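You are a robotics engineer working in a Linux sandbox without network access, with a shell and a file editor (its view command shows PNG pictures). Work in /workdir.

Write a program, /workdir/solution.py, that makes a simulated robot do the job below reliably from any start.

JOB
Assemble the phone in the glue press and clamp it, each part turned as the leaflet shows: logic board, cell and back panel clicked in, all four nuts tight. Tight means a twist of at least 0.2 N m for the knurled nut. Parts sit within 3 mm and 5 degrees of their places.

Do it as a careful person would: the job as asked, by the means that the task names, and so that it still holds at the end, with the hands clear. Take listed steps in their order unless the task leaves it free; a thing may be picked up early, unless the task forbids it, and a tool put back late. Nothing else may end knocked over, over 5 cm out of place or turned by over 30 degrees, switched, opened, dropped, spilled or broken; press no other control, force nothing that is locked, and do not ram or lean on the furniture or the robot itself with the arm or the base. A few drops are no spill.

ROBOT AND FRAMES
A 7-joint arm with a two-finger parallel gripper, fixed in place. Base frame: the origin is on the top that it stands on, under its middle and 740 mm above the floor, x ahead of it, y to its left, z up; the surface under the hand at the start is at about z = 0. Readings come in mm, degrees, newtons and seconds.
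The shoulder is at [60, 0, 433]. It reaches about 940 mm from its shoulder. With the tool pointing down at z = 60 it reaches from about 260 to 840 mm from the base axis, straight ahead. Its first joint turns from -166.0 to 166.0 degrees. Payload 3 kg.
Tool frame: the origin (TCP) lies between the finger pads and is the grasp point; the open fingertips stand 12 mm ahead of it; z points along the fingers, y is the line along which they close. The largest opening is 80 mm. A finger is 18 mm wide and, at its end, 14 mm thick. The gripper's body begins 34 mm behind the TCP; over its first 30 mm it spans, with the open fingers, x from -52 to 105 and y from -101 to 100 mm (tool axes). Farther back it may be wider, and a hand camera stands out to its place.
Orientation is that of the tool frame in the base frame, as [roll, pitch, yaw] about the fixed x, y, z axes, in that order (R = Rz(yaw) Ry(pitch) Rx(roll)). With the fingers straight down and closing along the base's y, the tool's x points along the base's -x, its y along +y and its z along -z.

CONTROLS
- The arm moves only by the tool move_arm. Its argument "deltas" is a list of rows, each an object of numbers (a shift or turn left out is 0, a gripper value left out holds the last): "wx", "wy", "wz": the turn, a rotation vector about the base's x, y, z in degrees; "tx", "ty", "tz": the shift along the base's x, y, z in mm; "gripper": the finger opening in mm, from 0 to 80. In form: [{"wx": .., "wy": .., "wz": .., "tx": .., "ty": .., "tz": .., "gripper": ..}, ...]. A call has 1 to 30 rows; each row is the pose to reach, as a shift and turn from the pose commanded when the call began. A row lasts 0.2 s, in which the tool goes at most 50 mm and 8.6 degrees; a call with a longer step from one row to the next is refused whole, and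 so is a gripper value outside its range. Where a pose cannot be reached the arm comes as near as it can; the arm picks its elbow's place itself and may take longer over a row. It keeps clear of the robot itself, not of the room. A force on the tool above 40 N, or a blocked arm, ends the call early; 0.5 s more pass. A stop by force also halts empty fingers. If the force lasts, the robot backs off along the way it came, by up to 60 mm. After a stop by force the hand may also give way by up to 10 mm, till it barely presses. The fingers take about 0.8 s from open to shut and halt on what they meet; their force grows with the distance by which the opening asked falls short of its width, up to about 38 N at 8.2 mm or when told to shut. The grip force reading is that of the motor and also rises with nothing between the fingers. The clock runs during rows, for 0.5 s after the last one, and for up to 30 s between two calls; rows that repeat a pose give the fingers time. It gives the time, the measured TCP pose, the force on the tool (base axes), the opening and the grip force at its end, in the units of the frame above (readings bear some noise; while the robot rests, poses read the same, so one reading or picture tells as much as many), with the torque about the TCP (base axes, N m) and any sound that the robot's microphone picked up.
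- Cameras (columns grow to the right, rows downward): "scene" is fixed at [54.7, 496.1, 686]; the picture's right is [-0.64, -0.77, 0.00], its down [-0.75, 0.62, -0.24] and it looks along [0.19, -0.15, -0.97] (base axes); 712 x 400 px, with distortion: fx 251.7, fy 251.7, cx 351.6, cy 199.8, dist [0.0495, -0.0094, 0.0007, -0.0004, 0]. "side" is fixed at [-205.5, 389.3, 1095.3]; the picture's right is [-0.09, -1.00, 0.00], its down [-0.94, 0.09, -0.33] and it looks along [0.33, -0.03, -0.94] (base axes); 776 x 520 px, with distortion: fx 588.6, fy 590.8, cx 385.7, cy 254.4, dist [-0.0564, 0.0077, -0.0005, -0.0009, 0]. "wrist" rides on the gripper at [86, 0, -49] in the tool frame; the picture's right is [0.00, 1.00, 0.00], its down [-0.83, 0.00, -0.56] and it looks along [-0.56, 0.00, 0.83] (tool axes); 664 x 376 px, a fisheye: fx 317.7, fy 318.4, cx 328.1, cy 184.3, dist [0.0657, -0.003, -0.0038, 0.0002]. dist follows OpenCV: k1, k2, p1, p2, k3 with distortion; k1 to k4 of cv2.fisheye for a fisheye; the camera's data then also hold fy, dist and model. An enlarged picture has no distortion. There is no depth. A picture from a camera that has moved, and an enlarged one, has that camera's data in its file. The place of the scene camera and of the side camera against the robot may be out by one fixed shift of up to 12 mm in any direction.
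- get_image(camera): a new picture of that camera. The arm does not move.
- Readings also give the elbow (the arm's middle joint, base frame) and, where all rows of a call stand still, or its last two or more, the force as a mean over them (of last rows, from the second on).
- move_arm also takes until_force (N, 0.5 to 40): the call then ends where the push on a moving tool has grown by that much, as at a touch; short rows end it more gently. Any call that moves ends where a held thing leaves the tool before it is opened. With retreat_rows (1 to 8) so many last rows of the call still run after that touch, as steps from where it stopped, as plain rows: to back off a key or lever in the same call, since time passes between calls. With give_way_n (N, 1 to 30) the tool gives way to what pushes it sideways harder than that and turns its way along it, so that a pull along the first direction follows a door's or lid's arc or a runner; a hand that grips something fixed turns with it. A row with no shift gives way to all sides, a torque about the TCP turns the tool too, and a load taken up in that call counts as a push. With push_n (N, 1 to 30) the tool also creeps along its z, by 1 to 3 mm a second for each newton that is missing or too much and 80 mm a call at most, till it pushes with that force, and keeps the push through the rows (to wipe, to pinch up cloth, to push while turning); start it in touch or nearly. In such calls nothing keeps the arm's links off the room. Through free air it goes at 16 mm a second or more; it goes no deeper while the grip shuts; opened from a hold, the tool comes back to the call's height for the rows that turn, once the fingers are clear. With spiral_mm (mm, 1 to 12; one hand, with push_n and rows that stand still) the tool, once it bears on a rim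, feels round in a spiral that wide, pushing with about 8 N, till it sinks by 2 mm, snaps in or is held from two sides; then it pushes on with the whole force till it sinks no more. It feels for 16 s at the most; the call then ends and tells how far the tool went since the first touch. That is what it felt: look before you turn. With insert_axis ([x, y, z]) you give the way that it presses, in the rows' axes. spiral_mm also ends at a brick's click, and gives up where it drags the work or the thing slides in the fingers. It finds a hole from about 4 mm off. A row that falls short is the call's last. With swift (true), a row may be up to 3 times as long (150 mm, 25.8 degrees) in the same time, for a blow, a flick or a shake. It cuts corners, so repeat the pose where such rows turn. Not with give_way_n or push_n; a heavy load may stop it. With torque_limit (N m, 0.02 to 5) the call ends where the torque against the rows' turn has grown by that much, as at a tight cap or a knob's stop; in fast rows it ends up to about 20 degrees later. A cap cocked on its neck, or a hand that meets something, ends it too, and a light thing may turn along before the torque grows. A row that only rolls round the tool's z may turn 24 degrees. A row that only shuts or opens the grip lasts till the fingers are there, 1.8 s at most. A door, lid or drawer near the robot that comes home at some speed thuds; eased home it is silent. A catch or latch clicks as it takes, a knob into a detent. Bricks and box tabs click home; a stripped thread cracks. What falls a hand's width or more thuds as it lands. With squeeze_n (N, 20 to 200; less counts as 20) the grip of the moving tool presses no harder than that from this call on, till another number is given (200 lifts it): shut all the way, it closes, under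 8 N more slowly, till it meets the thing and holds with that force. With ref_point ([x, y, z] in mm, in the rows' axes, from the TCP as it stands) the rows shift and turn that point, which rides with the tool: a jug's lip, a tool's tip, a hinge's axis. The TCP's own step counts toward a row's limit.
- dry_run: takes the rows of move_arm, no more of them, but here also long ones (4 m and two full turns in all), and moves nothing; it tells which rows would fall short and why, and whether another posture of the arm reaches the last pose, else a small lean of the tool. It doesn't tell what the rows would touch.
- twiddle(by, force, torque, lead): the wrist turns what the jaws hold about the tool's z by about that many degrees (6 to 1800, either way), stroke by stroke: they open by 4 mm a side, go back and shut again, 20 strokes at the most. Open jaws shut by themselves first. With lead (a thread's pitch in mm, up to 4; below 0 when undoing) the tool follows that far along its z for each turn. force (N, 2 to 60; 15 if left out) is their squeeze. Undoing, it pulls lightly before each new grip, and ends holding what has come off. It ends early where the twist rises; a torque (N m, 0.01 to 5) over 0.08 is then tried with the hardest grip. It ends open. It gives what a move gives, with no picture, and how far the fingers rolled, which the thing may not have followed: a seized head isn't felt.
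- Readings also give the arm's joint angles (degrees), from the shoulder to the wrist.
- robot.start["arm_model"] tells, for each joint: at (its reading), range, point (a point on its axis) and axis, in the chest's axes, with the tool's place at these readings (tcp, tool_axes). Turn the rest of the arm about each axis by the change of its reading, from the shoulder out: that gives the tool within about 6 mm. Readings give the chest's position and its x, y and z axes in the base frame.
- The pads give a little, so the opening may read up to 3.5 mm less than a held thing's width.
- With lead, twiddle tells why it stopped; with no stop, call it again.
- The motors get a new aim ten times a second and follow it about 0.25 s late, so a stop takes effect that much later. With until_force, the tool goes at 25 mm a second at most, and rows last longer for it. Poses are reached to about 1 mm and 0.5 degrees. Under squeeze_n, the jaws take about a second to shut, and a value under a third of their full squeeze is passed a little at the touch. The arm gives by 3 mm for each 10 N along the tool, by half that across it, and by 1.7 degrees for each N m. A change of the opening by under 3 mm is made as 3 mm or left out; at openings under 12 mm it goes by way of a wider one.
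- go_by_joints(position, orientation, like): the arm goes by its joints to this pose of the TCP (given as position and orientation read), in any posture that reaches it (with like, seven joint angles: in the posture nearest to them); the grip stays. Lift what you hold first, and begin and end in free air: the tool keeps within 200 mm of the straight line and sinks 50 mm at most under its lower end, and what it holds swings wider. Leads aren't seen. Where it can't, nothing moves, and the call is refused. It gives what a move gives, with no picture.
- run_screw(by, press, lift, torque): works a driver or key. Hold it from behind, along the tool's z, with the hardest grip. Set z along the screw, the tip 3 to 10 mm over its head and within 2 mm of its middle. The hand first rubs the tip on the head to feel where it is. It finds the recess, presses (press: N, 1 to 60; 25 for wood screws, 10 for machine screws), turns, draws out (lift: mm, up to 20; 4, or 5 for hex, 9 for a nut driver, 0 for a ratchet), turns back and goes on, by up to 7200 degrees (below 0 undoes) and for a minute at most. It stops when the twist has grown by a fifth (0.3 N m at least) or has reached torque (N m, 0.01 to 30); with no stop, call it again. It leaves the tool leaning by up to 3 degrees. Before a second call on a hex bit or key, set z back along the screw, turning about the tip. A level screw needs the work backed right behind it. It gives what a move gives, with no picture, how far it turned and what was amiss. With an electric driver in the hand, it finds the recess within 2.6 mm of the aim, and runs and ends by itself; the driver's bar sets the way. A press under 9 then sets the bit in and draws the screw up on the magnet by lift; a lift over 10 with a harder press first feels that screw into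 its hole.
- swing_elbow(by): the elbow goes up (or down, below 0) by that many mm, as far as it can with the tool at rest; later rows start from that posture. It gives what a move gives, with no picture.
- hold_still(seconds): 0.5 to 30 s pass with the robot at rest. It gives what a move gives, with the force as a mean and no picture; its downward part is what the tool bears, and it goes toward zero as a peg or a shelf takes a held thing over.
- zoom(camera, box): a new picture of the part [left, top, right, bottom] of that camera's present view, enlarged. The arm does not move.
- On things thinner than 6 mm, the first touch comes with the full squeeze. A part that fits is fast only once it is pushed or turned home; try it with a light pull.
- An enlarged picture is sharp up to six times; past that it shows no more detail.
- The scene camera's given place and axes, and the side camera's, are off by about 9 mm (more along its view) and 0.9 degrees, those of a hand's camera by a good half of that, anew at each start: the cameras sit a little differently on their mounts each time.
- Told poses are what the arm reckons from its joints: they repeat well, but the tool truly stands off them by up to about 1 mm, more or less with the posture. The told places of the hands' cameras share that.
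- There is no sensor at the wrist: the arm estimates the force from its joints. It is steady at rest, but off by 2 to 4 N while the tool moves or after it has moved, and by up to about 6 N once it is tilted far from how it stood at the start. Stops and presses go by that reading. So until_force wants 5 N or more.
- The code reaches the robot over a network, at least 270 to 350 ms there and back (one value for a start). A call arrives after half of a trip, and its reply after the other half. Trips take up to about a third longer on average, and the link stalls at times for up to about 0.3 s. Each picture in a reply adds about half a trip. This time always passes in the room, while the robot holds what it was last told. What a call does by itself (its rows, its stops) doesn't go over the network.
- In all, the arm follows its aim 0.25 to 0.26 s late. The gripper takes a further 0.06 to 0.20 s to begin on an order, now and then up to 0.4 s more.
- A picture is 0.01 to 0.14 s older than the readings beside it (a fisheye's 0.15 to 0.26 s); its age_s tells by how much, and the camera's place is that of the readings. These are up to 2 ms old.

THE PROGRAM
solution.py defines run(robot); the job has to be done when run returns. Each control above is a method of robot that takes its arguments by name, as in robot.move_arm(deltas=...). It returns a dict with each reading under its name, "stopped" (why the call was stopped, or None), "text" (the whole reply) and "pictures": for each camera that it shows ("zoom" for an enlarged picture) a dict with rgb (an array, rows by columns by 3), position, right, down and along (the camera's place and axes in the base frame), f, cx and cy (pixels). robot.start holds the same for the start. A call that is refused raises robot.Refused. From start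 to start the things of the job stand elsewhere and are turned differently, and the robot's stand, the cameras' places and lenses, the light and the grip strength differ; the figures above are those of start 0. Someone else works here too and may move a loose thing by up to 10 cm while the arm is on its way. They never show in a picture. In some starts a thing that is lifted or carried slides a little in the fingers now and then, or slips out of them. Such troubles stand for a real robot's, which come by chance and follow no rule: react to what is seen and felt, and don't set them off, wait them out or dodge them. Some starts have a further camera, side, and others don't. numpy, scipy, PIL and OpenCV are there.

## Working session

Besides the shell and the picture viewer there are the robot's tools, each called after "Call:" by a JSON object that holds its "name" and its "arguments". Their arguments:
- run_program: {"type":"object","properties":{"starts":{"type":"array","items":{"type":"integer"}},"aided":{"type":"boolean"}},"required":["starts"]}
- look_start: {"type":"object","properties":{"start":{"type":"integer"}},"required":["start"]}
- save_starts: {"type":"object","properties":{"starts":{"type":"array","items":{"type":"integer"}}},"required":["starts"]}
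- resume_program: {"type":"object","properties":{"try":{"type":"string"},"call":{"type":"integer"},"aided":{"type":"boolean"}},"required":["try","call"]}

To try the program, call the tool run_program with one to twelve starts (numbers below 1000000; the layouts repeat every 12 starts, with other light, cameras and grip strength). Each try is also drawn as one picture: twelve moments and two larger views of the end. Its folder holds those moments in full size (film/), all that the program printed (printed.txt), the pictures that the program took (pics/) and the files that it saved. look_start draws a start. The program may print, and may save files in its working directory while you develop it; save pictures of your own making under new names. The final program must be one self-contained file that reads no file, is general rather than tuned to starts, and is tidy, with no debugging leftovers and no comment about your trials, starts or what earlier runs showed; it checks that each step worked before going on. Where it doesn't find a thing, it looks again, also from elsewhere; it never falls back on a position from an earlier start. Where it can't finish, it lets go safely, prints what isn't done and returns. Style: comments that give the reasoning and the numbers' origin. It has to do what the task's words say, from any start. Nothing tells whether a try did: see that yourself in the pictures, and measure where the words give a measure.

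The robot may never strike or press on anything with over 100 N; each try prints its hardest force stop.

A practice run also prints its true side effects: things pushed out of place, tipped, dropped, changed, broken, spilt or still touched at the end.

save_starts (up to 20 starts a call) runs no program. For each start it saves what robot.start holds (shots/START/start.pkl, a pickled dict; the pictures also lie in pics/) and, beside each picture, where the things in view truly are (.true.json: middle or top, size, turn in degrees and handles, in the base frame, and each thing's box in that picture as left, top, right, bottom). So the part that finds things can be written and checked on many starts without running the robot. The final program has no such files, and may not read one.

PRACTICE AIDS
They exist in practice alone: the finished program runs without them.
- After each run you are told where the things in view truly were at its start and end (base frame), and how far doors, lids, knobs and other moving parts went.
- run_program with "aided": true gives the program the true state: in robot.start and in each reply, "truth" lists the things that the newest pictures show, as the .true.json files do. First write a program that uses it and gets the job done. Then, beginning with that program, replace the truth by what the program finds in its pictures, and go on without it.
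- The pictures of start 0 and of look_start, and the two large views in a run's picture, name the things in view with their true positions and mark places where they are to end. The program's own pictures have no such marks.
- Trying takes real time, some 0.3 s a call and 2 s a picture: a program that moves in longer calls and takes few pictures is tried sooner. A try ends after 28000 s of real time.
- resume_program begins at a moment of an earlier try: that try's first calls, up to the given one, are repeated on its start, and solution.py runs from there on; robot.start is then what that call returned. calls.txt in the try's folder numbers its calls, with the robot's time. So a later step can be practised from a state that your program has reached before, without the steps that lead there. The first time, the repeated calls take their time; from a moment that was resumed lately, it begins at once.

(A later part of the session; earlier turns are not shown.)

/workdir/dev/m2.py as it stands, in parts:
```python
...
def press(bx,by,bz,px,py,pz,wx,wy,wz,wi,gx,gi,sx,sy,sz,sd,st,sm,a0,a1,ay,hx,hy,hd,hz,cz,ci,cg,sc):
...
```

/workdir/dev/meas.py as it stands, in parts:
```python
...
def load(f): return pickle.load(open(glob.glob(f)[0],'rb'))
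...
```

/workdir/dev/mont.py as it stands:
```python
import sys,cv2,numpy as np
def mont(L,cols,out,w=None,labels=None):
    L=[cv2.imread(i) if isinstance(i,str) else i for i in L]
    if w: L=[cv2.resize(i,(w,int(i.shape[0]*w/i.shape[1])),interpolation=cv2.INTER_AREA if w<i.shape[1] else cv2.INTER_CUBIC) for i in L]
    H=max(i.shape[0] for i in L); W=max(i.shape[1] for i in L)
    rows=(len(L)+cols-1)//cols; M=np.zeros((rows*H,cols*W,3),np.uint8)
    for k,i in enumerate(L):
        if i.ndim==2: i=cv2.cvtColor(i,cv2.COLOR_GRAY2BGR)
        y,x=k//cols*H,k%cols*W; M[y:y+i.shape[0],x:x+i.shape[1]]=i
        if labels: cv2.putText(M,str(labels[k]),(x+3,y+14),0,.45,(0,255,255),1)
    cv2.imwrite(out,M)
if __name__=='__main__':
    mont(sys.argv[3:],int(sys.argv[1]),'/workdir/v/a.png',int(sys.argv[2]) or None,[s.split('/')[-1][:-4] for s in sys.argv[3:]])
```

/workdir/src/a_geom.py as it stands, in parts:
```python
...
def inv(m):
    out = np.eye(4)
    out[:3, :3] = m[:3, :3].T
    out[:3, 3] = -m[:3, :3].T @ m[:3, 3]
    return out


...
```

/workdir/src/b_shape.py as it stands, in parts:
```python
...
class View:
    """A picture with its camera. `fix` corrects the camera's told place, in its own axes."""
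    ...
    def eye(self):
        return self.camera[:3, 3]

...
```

```bash
cd /workdir; python3 - <<'E'
import json,glob,pickle
import numpy as np
for s in range(12):
    T={}
    for f in glob.glob(f'shots/{s}/pics/*.true.json'):
        j=json.load(open(f))
        for t in j['things']:
            k=t['name']
            if k in('stop sleeve','clamp bar','knurled nut'): k+=str(t['centre'])
            T[k]=t
    st=pickle.load(open(f'shots/{s}/start.pkl','rb'))
    print(s,list(st['pictures']),st['position'],st['orientation'][2],'; '.join(f"{t['name'].split()[0 if 'board' in k else -1][:4]}{[int(x) for x in t['centre']]}{int(t['yaw']) if t['name'][0] in 'pc' else ''}{'T%d'%t['tilt'] if t['tilt'] else ''}".replace(' ','') for k,t in sorted(T.items())))
E
```

```text
0 ['scene', 'wrist', 'side'] [375.5, 307.8, 271.1] -180.0 pane[216,809,17]; moto[111,600,18]; bar[228,160,21]-90; bar[228,230,21]-90; nut[51,241,7]; logi[86,728,18]; chas[252,654,20]-77; port[169,614,18]-77; cell[79,803,18]-77; plat[351,190,21]-90; came[97,659,18]; spea[151,671,18]; slee[296,285,12]; slee[299,123,20]; slee[326,-76,12]; slee[65,328,12]
1 ['scene', 'wrist', 'side'] [469.9, -269.1, 290.2] -179.9 pane[801,331,17]; moto[567,323,18]; bar[274,-48,21]-135; bar[324,2,21]-135; nut[374,216,7]; logi[667,406,18]; chas[682,224,20]-138; port[607,278,18]-138; cell[729,448,18]-138; plat[383,-114,21]-135; came[611,363,18]; spea[648,322,18]; slee[225,-216,20]; slee[308,-391,12]; slee[324,-354,12]; slee[509,-56,12]
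2 ['scene', 'wrist', 'side'] [517.7, 213.3, 325.4] 180.0 pane[811,-301,17]; moto[616,-171,18]; bar[210,-228,21]180; bar[280,-228,21]180; nut[211,-423,7]; logi[745,-162,18]; chas[652,-318,20]-174; port[622,-231,18]-174; cell[821,-164,18]-174; plat[240,-351,21]180; came[675,-165,18]; spea[681,-219,18]; slee[113,-368,20]; slee[193,-539,12]; slee[384,-80,12]; slee[391,-130,12]
3 ['scene', 'wrist', 'side'] [397.5, 370.4, 365.9] -179.9 pane[750,374,17]; moto[517,400,18]; bar[274,-48,21]-135; bar[324,1,21]-135; nut[158,-316,7]; logi[628,467,18]; chas[616,286,20]-146; port[550,350,18]-146; cell[696,500,18]-146; plat[383,-114,21]-135; came[567,433,18]; spea[597,387,18]; slee[221,-69,20]; slee[349,204,12]; slee[415,-351,12]; slee[516,-71,12]
4 ['scene', 'wrist', 'side'] [430.4, -309.8, 276.7] 179.9 pane[806,-284,17]; moto[585,-207,18]; bar[132,-225,21]180; bar[202,-226,21]180; nut[213,-74,7]; logi[708,-166,18]; chas[657,-341,20]-159; port[606,-263,18]-159; cell[782,-149,18]-159; plat[161,-348,21]180; came[641,-186,18]; spea[660,-237,18]; slee[169,-425,12]; slee[274,-124,12]; slee[342,-418,12]; slee[413,-364,12]
5 ['scene', 'wrist', 'side'] [475.4, 97.6, 323.7] 180.0 pane[789,392,17]; moto[578,289,18]; bar[279,-48,21]-136; bar[329,0,21]-136; nut[239,136,7]; logi[636,405,18]; chas[723,246,20]-114; port[633,264,18]-114; cell[676,470,18]-114; plat[386,-116,21]-136; came[603,344,18]; spea[653,321,18]; slee[165,48,12]; slee[269,-84,20]; slee[289,-141,20]; slee[396,-222,12]
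6 ['scene', 'wrist', 'side'] [349.6, 390.4, 299.7] -179.9 pane[781,365,17]; moto[576,252,18]; bar[269,-35,21]-133; bar[317,16,21]-133; nut[282,-206,15]T6; logi[628,371,18]; chas[723,216,20]-111; port[632,230,18]-111; cell[664,437,18]-111; plat[380,-97,21]-133; came[598,307,18]; spea[649,287,18]; slee[167,-271,12]; slee[444,-171,12]; slee[476,-5,12]; slee[494,-50,12]
7 ['scene', 'wrist', 'side'] [272.6, -355.6, 333.4] -180.0 pane[378,203,17]; moto[218,32,18]; bar[129,-458,21]-105; bar[147,-390,21]-105; nut[418,-705,7]; logi[230,161,18]; chas[369,43,20]-93; port[278,28,18]-93; cell[245,236,18]-93; plat[256,-460,21]-105; came[221,92,18]; spea[276,89,18]; slee[181,-434,20]; slee[328,-296,12]; slee[392,-244,12]; slee[412,-558,12]
8 ['scene', 'wrist', 'side'] [484.6, -11.8, 269.7] 180.0 pane[344,276,17]; moto[226,73,18]; bar[116,-323,21]-95; bar[122,-254,21]-95; nut[318,-543,7]; logi[210,202,18]; chas[371,118,20]-80; port[285,83,18]-80; cell[207,278,18]-80; plat[241,-304,21]-95; came[216,133,18]; spea[271,142,18]; slee[239,-388,20]; slee[404,-514,12]; slee[412,-65,12]; slee[497,-519,12]
9 ['scene', 'wrist', 'side'] [464.0, -142.1, 305.5] -180.0 pane[868,-229,17]; moto[658,-126,18]; bar[210,-228,21]180; bar[280,-228,21]180; nut[18,-520,7]; logi[785,-100,18]; chas[713,-267,20]-166; port[672,-184,18]-166; cell[860,-92,18]-166; plat[240,-351,21]180; came[716,-112,18]; spea[729,-165,18]; slee[-36,-203,12]; slee[466,-385,12]; slee[495,-83,12]; slee[515,-350,12]
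10 ['scene', 'wrist', 'side'] [236.1, -371.6, 300.6] 179.9 pane[805,-270,17]; moto[633,-112,18]; bar[174,-214,21]178; bar[244,-216,21]178; nut[295,-81,7]; logi[762,-123,18]; chas[646,-262,20]177; port[630,-171,18]177; cell[837,-136,18]177; plat[200,-338,21]178; came[692,-114,18]; spea[690,-169,18]; slee[133,-195,20]; slee[337,-286,12]; slee[342,-329,12]; slee[379,-377,12]
11 ['scene', 'wrist', 'side'] [499.8, 250.8, 294.0] -179.9 pane[721,363,17]; moto[488,342,18]; bar[274,-48,21]-135; bar[324,2,21]-135; nut[276,-290,8]T15; logi[583,431,18]; chas[608,250,20]-135; port[530,300,18]-135; cell[643,477,18]-135; plat[383,-114,21]-135; came[530,385,18]; spea[569,346,18]; slee[313,144,12]; slee[315,60,20]; slee[404,-166,12]; slee[523,3,12]
```

```bash
cd /workdir; python3 dev/mont.py 3 660 shots/{0,1,2,3,4,5,6,7,8,9,10,11}/pics/000_scene.png; python3 -c "
import pickle
st=pickle.load(open('shots/0/start.pkl','rb'))
print(st.keys()); print(st['arm_model']); print(st['text'][:1500])"
```

```text
dict_keys(['stopped', 'text', 'time', 'position', 'orientation', 'ft_force', 'wrist_torque', 'finger_gap', 'grasp_force', 'joint angles', 'elbow', 'chest position', 'chest axes', 'pictures', 'arm_model'])
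{'at': [43.21, -2.1, 1.11, 148.4, 0.07, 33.65, 44.24], 'range': [[-164.0, 164.0], [-99.0, 99.0], [-164.0, 164.0], [6.0, 174.0], [-164.0, 164.0], [-33.0, 179.0], [-209.0, 119.0]], 'point': [[60.0, 0.0, 0.0], [60.0, 0.0, 0.0], [51.5, -7.9, 315.8], [110.5, 49.7, 318.9], [312.2, 246.3, 45.2], [312.2, 246.3, 45.2], [375.3, 307.8, -61.8]], 'axis': [[0.0, 0.0, 1.0], [-0.6846, 0.7289, 0.0], [-0.0268, -0.0251, 0.9993], [-0.6986, 0.7155, -0.0007], [0.3974, 0.3872, -0.8319], [-0.6978, 0.7163, 0.0], [0.0006, 0.0007, -1.0]], 'slides': [False, False, False, False, False, False, False], 'tcp': [375.4, 307.8, -161.8], 'tool_axes': [[-1.0, -0.0002, -0.0006], [-0.0002, 1.0, 0.0007], [0.0006, 0.0007, -1.0]]}
time: 0.0
position: [375.5, 307.8, 271.1]
orientation: [-180.0, 0.0, -180.0]
ft_force: [0.0, 0.0, 0.0]
wrist_torque: [0.0, 0.0, 0.0]
finger_gap: 80.1
grasp_force: 0.0
joint angles: [43.2, -2.1, 1.1, 148.4, 0.1, 33.6, 44.2]
elbow: [111.0, 49.9, 752.1]
chest position: [0.0, -0.1, 432.9]
chest axes: [[1.0, 0.0, 0.0], [0.0, 1.0, 0.0], [0.0, 0.0, 1.0]]
```

View /workdir/v/a.png

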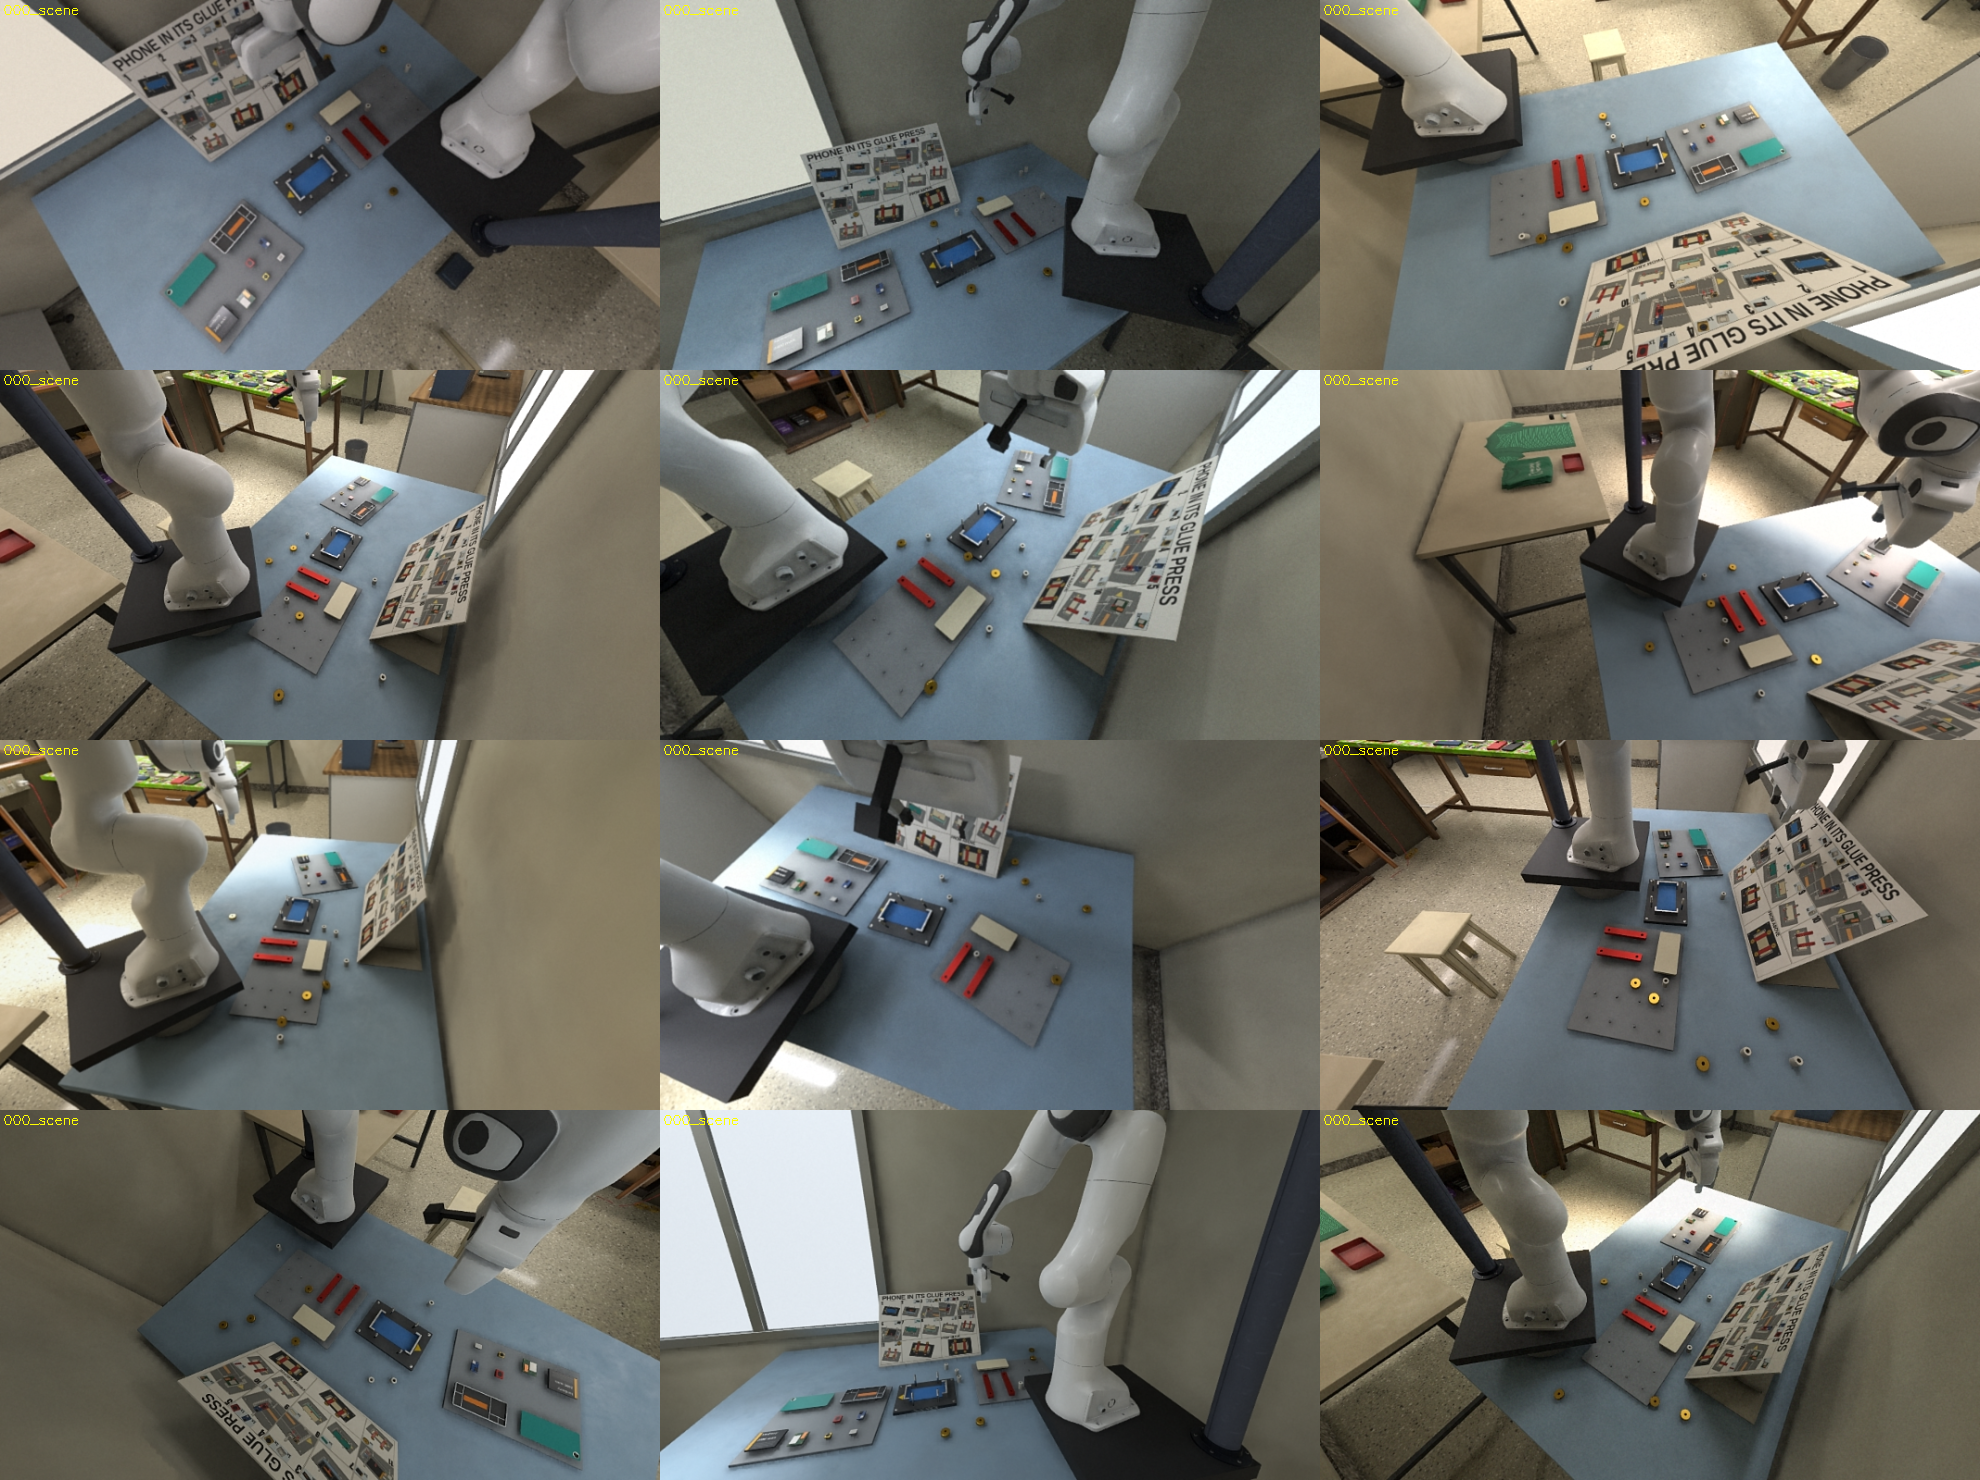

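```bash
cd /workdir; python3 -c "
import pickle
p,pl,fx=pickle.load(open('dev/press.pkl','rb')); print({k:round(float(v),2) for k,v in p.items()},pl,fx)"; cat dev/m3.py; cat dev/m7.py | head -30; ls runs/006_start13 runs/008_start8; python3 dev/mont.py 3 440 runs/005_start13/G0.png runs/006_start13/C0.png runs/006_start13/C3.png runs/007_start13/F0.png runs/007_start13/F4.png runs/008_start8/b.png
```

```text
{'bx': 94.77, 'by': 64.75, 'bz': 11.0, 'px': 62.11, 'py': 29.03, 'pz': 14.14, 'wx': 67.78, 'wy': 34.71, 'wz': 29.39, 'wi': 64.02, 'gx': 50.37, 'gi': 30.94, 'sx': 38.08, 'sy': 47.06, 'sz': 57.63, 'sd': 6.04, 'st': 4.07, 'sm': 34.71, 'a0': 72.58, 'a1': 89.96, 'ay': 12.37, 'hx': 86.09, 'hy': 56.06, 'hd': 7.65, 'hz': 12.55, 'cz': 27.76, 'ci': 62.44, 'cg': 29.42, 'sc': 1.5} [ 445.63662576  119.15061887    0.         -135.06448714] [-0.50852485 -0.99236532  5.70248954 -0.63164644 -0.19434743  0.47349111]
exec(open('/workdir/dev/meas.py').read())
_,_,fix=pickle.load(open('dev/press.pkl','rb'))
def chassis(ox,oy,ix,iy,h,r,rz,rw,x1,x2,x3,y1,y2,s0,s1,sy,fz,ic):
    s=Shape().prism(rect(2*ox,2*oy,r=r),0,fz,'foot')
    s.line(rect(2*ox,2*oy,r=r),h).line(rect(2*ix,2*iy),h)
    for i in(1,-1):
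        s.prism(rect(ox-ix,2*iy,i*(ox+ix)/2),fz,h,'').prism(rect(2*ix,oy-iy,0,i*(oy+iy)/2),fz,h,'')
    for a in (rect(rw,2*iy,x1),rect(rw,2*iy,x2),rect(x1+ix,rw,(x1-ix)/2,y1),rect(ix-x2,rw,(x2+ix)/2,y2),rect(rw,iy-y1,x3,(iy+y1)/2)): s.prism(a,fz,rz,'top')
    s.line(rect(s1-s0,2*sy,(s0+s1)/2),fz)
    return s
par=dict(ox=62,oy=29,ix=60.3,iy=27.3,h=8,r=3,rz=5.5,rw=1.2,x1=-25.3,x2=41,x3=-45,y1=12,y2=-5,s0=-20,s1=36,sy=6,fz=2.4,ic=0)
V=[View(load(f'runs/006*/C{i}.pkl')) for i in range(6)]
pl=[682,224,15,-138]
par,pl,_,ims=measure(V[:4],chassis,par,[],pl,fix,False,(20,12,8,6),step=2,pfree=(0,1,2,3))
free=[k for k in par if k not in('h','ic')]
par,pl,_,ims=measure(V,chassis,par,free,pl,fix,False,(7,6,5,4,3,2.5,2),step=1.5,pfree=(0,1,2,3),perview=.4)
mont([ims[i] for i in (0,2,4,5)],2,'v/a.png')
exec(open('/workdir/dev/meas.py').read())
out=[]
for s,z in [(0,100),(1,100),(3,100),(6,100),(8,100),(9,100)]:
    v=View(load(f'shots/{s}/start.pkl')['pictures']['side'])
    X,Y=np.meshgrid(np.arange(300,-300,-1.5),np.arange(300,-300,-1.5),indexing='ij')
    im=sample(v.rgb,v.project(np.dstack([X,Y,X*0+z])))[:,:,::-1].copy(); im=(255*(im/255.)**.6).astype(np.uint8)
    for g in range(-300,301,100):
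        k=int((300-g)/1.5); cv2.line(im,(k,0),(k,400),(0,0,255) if g==0 else (0,160,0),1); cv2.line(im,(0,k),(400,k),(0,0,255) if g==0 else (0,160,0),1)
    out.append(im)
mont(out,3,'v/a.png')
def hit(v,uv,z):
    s=least_squares(lambda x:v.project(np.r_[x,z])-uv,[300,0]); return s.x
L={1:[(1061-780,139),(1276-780,194),(1322-780,43)],2:[(271,659-520),(497,638-520)],3:[(1145-780,942-520),(938-780,843-520),(815-780,912-520)],5:[(1031-780,1257-1040),(947-780,1090-1040)],0:[(253,136),(447,117)],4:[(283,1166-1040),(504,1181-1040)],
6:[(498,467),(240,410)],7:[(1179-776,175),(1274-776,283),(1364-776,147),(1241-776,62)],8:[(343,672-520),(506,784-520),(594,660-520)],9:[(1164-776,947-520),(955-776,843-520),(845-776,930-520)],10:[(286,1159-1040)],11:[(1145-776,1477-1040),(936-776,1385-1040),(806-776,1444-1040)]}
for s,c in sorted(L.items()):
    v=View(load(f'shots/{s}/start.pkl')['pictures']['side']); B=[hit(v,np.array(u),3) for u in c[:2]]
    print(s,B,norm(B[0]-B[-1]),np.degrees(np.arctan2(*(B[-1]-B[0])[::-1])).round(1),end=' ')
    if len(c)>2:
        e=unit(B[1]-B[0]); n=np.array([-e[1],e[0]]); r=least_squares(lambda x:v.project(np.r_[B[1]+n*x[0],x[1]])-c[2],[100,250]); print(r.x,r.fun,end='')
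    print()
runs/006_start13:
B0.pkl
B0.png
B1.pkl
B1.png
C0.pkl
C0.png
C1.pkl
C1.png
C2.pkl
C2.png
C3.pkl
C3.png
C4.pkl
C4.png
C5.pkl
C5.png
F0.pkl
F0.png
F1.pkl
F1.png
F2.pkl
F2.png
N0.pkl
N0.png
N1.pkl
N1.png
Q0.pkl
Q0.png
Q1.pkl
Q1.png
S0.pkl
S0.png
S1.pkl
S1.png
bmotor0.pkl
bmotor0.png
bmotor1.pkl
bmotor1.png
bpanel0.pkl
bpanel0.png
bpanel1.pkl
bpanel1.png
calls.txt
film
film.png
lboard0.pkl
lboard0.png
lboard1.pkl
lboard1.png
pboard0.pkl
pboard0.png
pboard1.pkl
pboard1.png
pcell0.pkl
pcell0.png
pcell1.pkl
pcell1.png
pics
printed.txt
rcamera0.pkl
rcamera0.png
rcamera1.pkl
rcamera1.png
rspeaker0.pkl
rspeaker0.png
rspeaker1.pkl
rspeaker1.png
solution.py

runs/008_start8:
a.pkl
a.png
b.pkl
b.png
calls.txt
film
film.png
pics
printed.txt
solution.py
```

View /workdir/v/a.png

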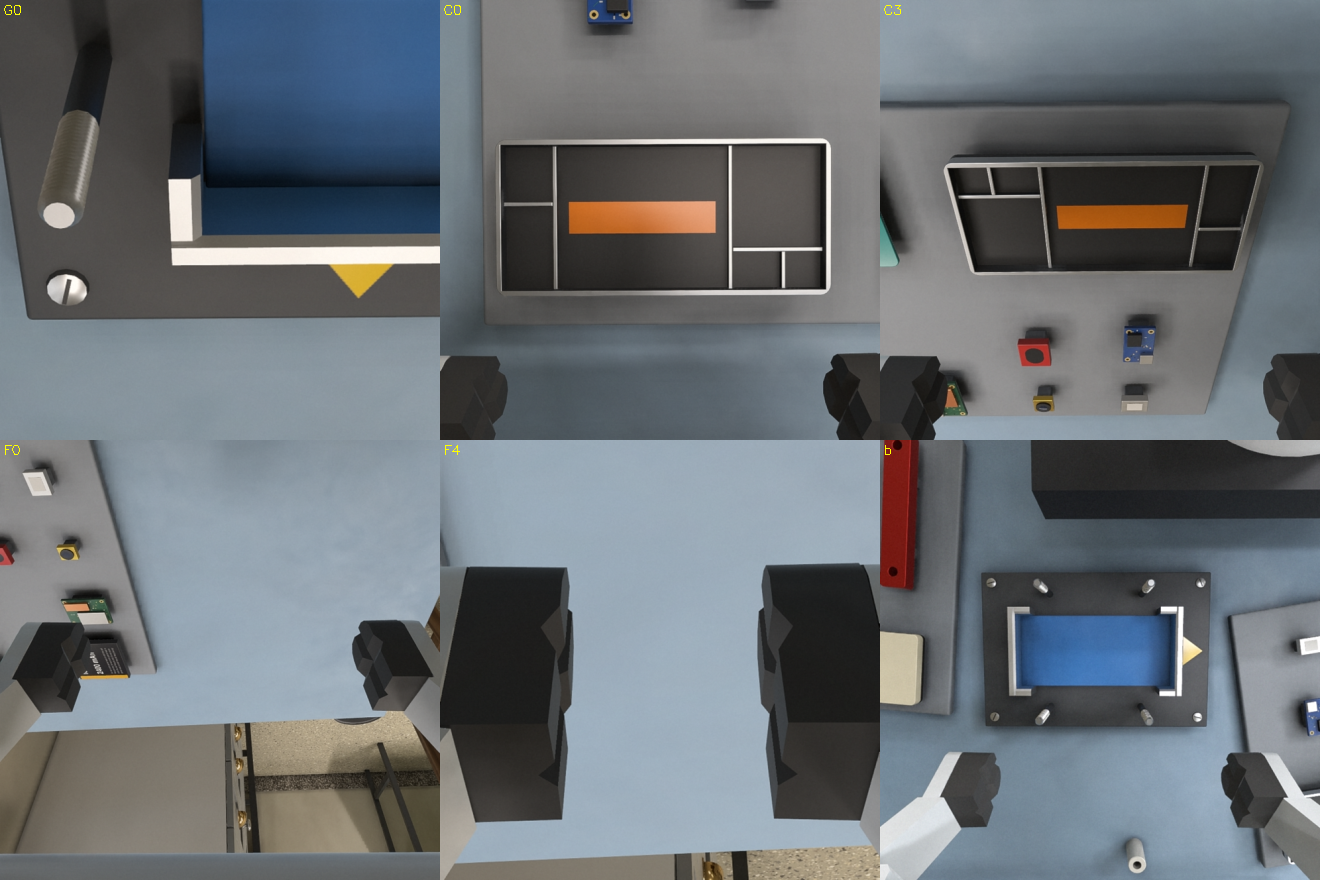

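```bash
cd /workdir; cat > dev/t1.py <<'E'
exec(open('/workdir/dev/meas.py').read())
for s in range(12):
    st=load(f'shots/{s}/start.pkl'); p=st['pictures']['wrist']; v=View(p)
    T=np.eye(4); T[:3,:3]=Rotation.from_euler('xyz',st['orientation'],degrees=True).as_matrix(); T[:3,3]=st['position']
    M=inv(T)@v.told; print(s,M[:3,3],(M[:3,2]*100),p['f'],p['cx'],p['cy'],p['rgb'].shape,p.get('model'),[ (k,q['rgb'].shape[:2],round(q['f'])) for k,q in st['pictures'].items() if k!='wrist'])
print({k:v for k,v in p.items() if k!='rgb'})
print({k:v for k,v in load('runs/006*/C0.pkl').items() if k not in('rgb','truth')})
E
python3 dev/t1.py; head -c 600 runs/006_start13/calls.txt
```

```text
0 [ 86.   -0.4 -48.7] [-56.22   0.15  82.7 ] 317.7 328.1 184.3 (376, 664, 3) fisheye [('scene', (400, 712), 252), ('side', (520, 776), 589)]
1 [ 85.6   -0.35 -48.4 ] [-56.34   0.02  82.62] 317.7 328.1 184.3 (376, 664, 3) fisheye [('scene', (400, 712), 301), ('side', (520, 776), 644)]
2 [ 85.9   0.3 -48.5] [-56.12  -0.15  82.77] 317.7 328.1 184.3 (376, 664, 3) fisheye [('scene', (400, 712), 207), ('side', (520, 776), 665)]
3 [ 86.     0.53 -48.4 ] [-56.33  -0.18  82.62] 317.7 328.1 184.3 (376, 664, 3) fisheye [('scene', (400, 712), 263), ('side', (520, 776), 616)]
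4 [ 85.98  -0.57 -48.55] [-56.17  -0.16  82.73] 317.7 328.1 184.3 (376, 664, 3) fisheye [('scene', (400, 712), 230), ('side', (520, 776), 632)]
5 [ 84.8  -0.  -47. ] [-56.26   0.22  82.68] 317.7 328.1 184.3 (376, 664, 3) fisheye [('scene', (400, 712), 269), ('side', (520, 776), 665)]
6 [ 85.9    0.55 -48.6 ] [-56.28  -0.12  82.66] 317.7 328.1 184.3 (376, 664, 3) fisheye [('scene', (400, 712), 323), ('side', (520, 776), 665)]
7 [ 85.8  -0.1 -48.6] [-56.35   0.09  82.61] 317.7 328.1 184.3 (376, 664, 3) fisheye [('scene', (400, 712), 207), ('side', (520, 776), 529)]
8 [ 86.1   0.1 -48.6] [-56.29   0.06  82.65] 317.7 328.1 184.3 (376, 664, 3) fisheye [('scene', (400, 712), 246), ('side', (520, 776), 589)]
9 [ 85.8    0.02 -48.4 ] [-56.21   0.14  82.71] 317.7 328.1 184.3 (376, 664, 3) fisheye [('scene', (400, 712), 240), ('side', (520, 776), 640)]
10 [ 86.     0.15 -48.6 ] [-56.13   0.11  82.76] 317.7 328.1 184.3 (376, 664, 3) fisheye [('scene', (400, 712), 254), ('side', (520, 776), 665)]
11 [ 85.38   0.36 -48.45] [-56.29   0.16  82.65] 317.7 328.1 184.3 (376, 664, 3) fisheye [('scene', (400, 712), 277), ('side', (520, 776), 628)]
{'position': array([414.5, 251.1, 342.6]), 'right': array([-0.,  1.,  0.]), 'down': array([0.83, 0.  , 0.56]), 'along': array([ 0.56,  0.  , -0.83]), 'f': 317.7, 'cx': 328.1, 'cy': 184.3, 'fy': 318.4, 'dist': array([ 0.07, -0.  , -0.  ,  0.  ]), 'model': 'fisheye', 'age_s': 0.206}
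{'position': array([681.1, 224.3, 169.7]), 'right': array([0.74, 0.67, 0.  ]), 'down': array([ 0.67, -0.74,  0.  ]), 'along': array([ 0., -0., -1.]), 'f': 573.0, 'cx': 332.1, 'cy': 332.5, 'age_s': 0.206, 'tp': array([710.6, 192. ,  81.3]), 'tR': array([[-0.56,  0.74, -0.37],
       [ 0.62,  0.67,  0.42],
       [ 0.56,  0.  , -0.83]]), 'q': array([-5.8, 67.3, 22.6, 69.7,  7.3, 65.4, 50.9])}
1 1.1 s move_arm
2 4.0 s go_by_joints
3 6.3 s go_by_joints
4 9.1 s go_by_joints
5 10.5 s hold_still
6 10.9 s zoom
7 14.0 s go_by_joints
8 15.4 s hold_still
9 15.8 s zoom
10 19.3 s go_by_joints
11 20.7 s hold_still
12 21.1 s zoom
13 26.6 s go_by_joints
14 28.1 s hold_still
15 28.4 s zoom
16 31.9 s go_by_joints
17 33.3 s hold_still
18 33.7 s zoom
19 35.4 s move_arm
20 36.8 s hold_still
21 37.2 s zoom
22 39.1 s move_arm
23 40.5 s hold_still
24 40.8 s zoom
25 42.8 s move_arm
26 44.2 s hold_still
27 44.7 s zoom
28 46.6 s move_arm
29 48.0 s hold_still
30 48.4 s zoom
31 50.3 s move_arm
32 51.7 s hold
```

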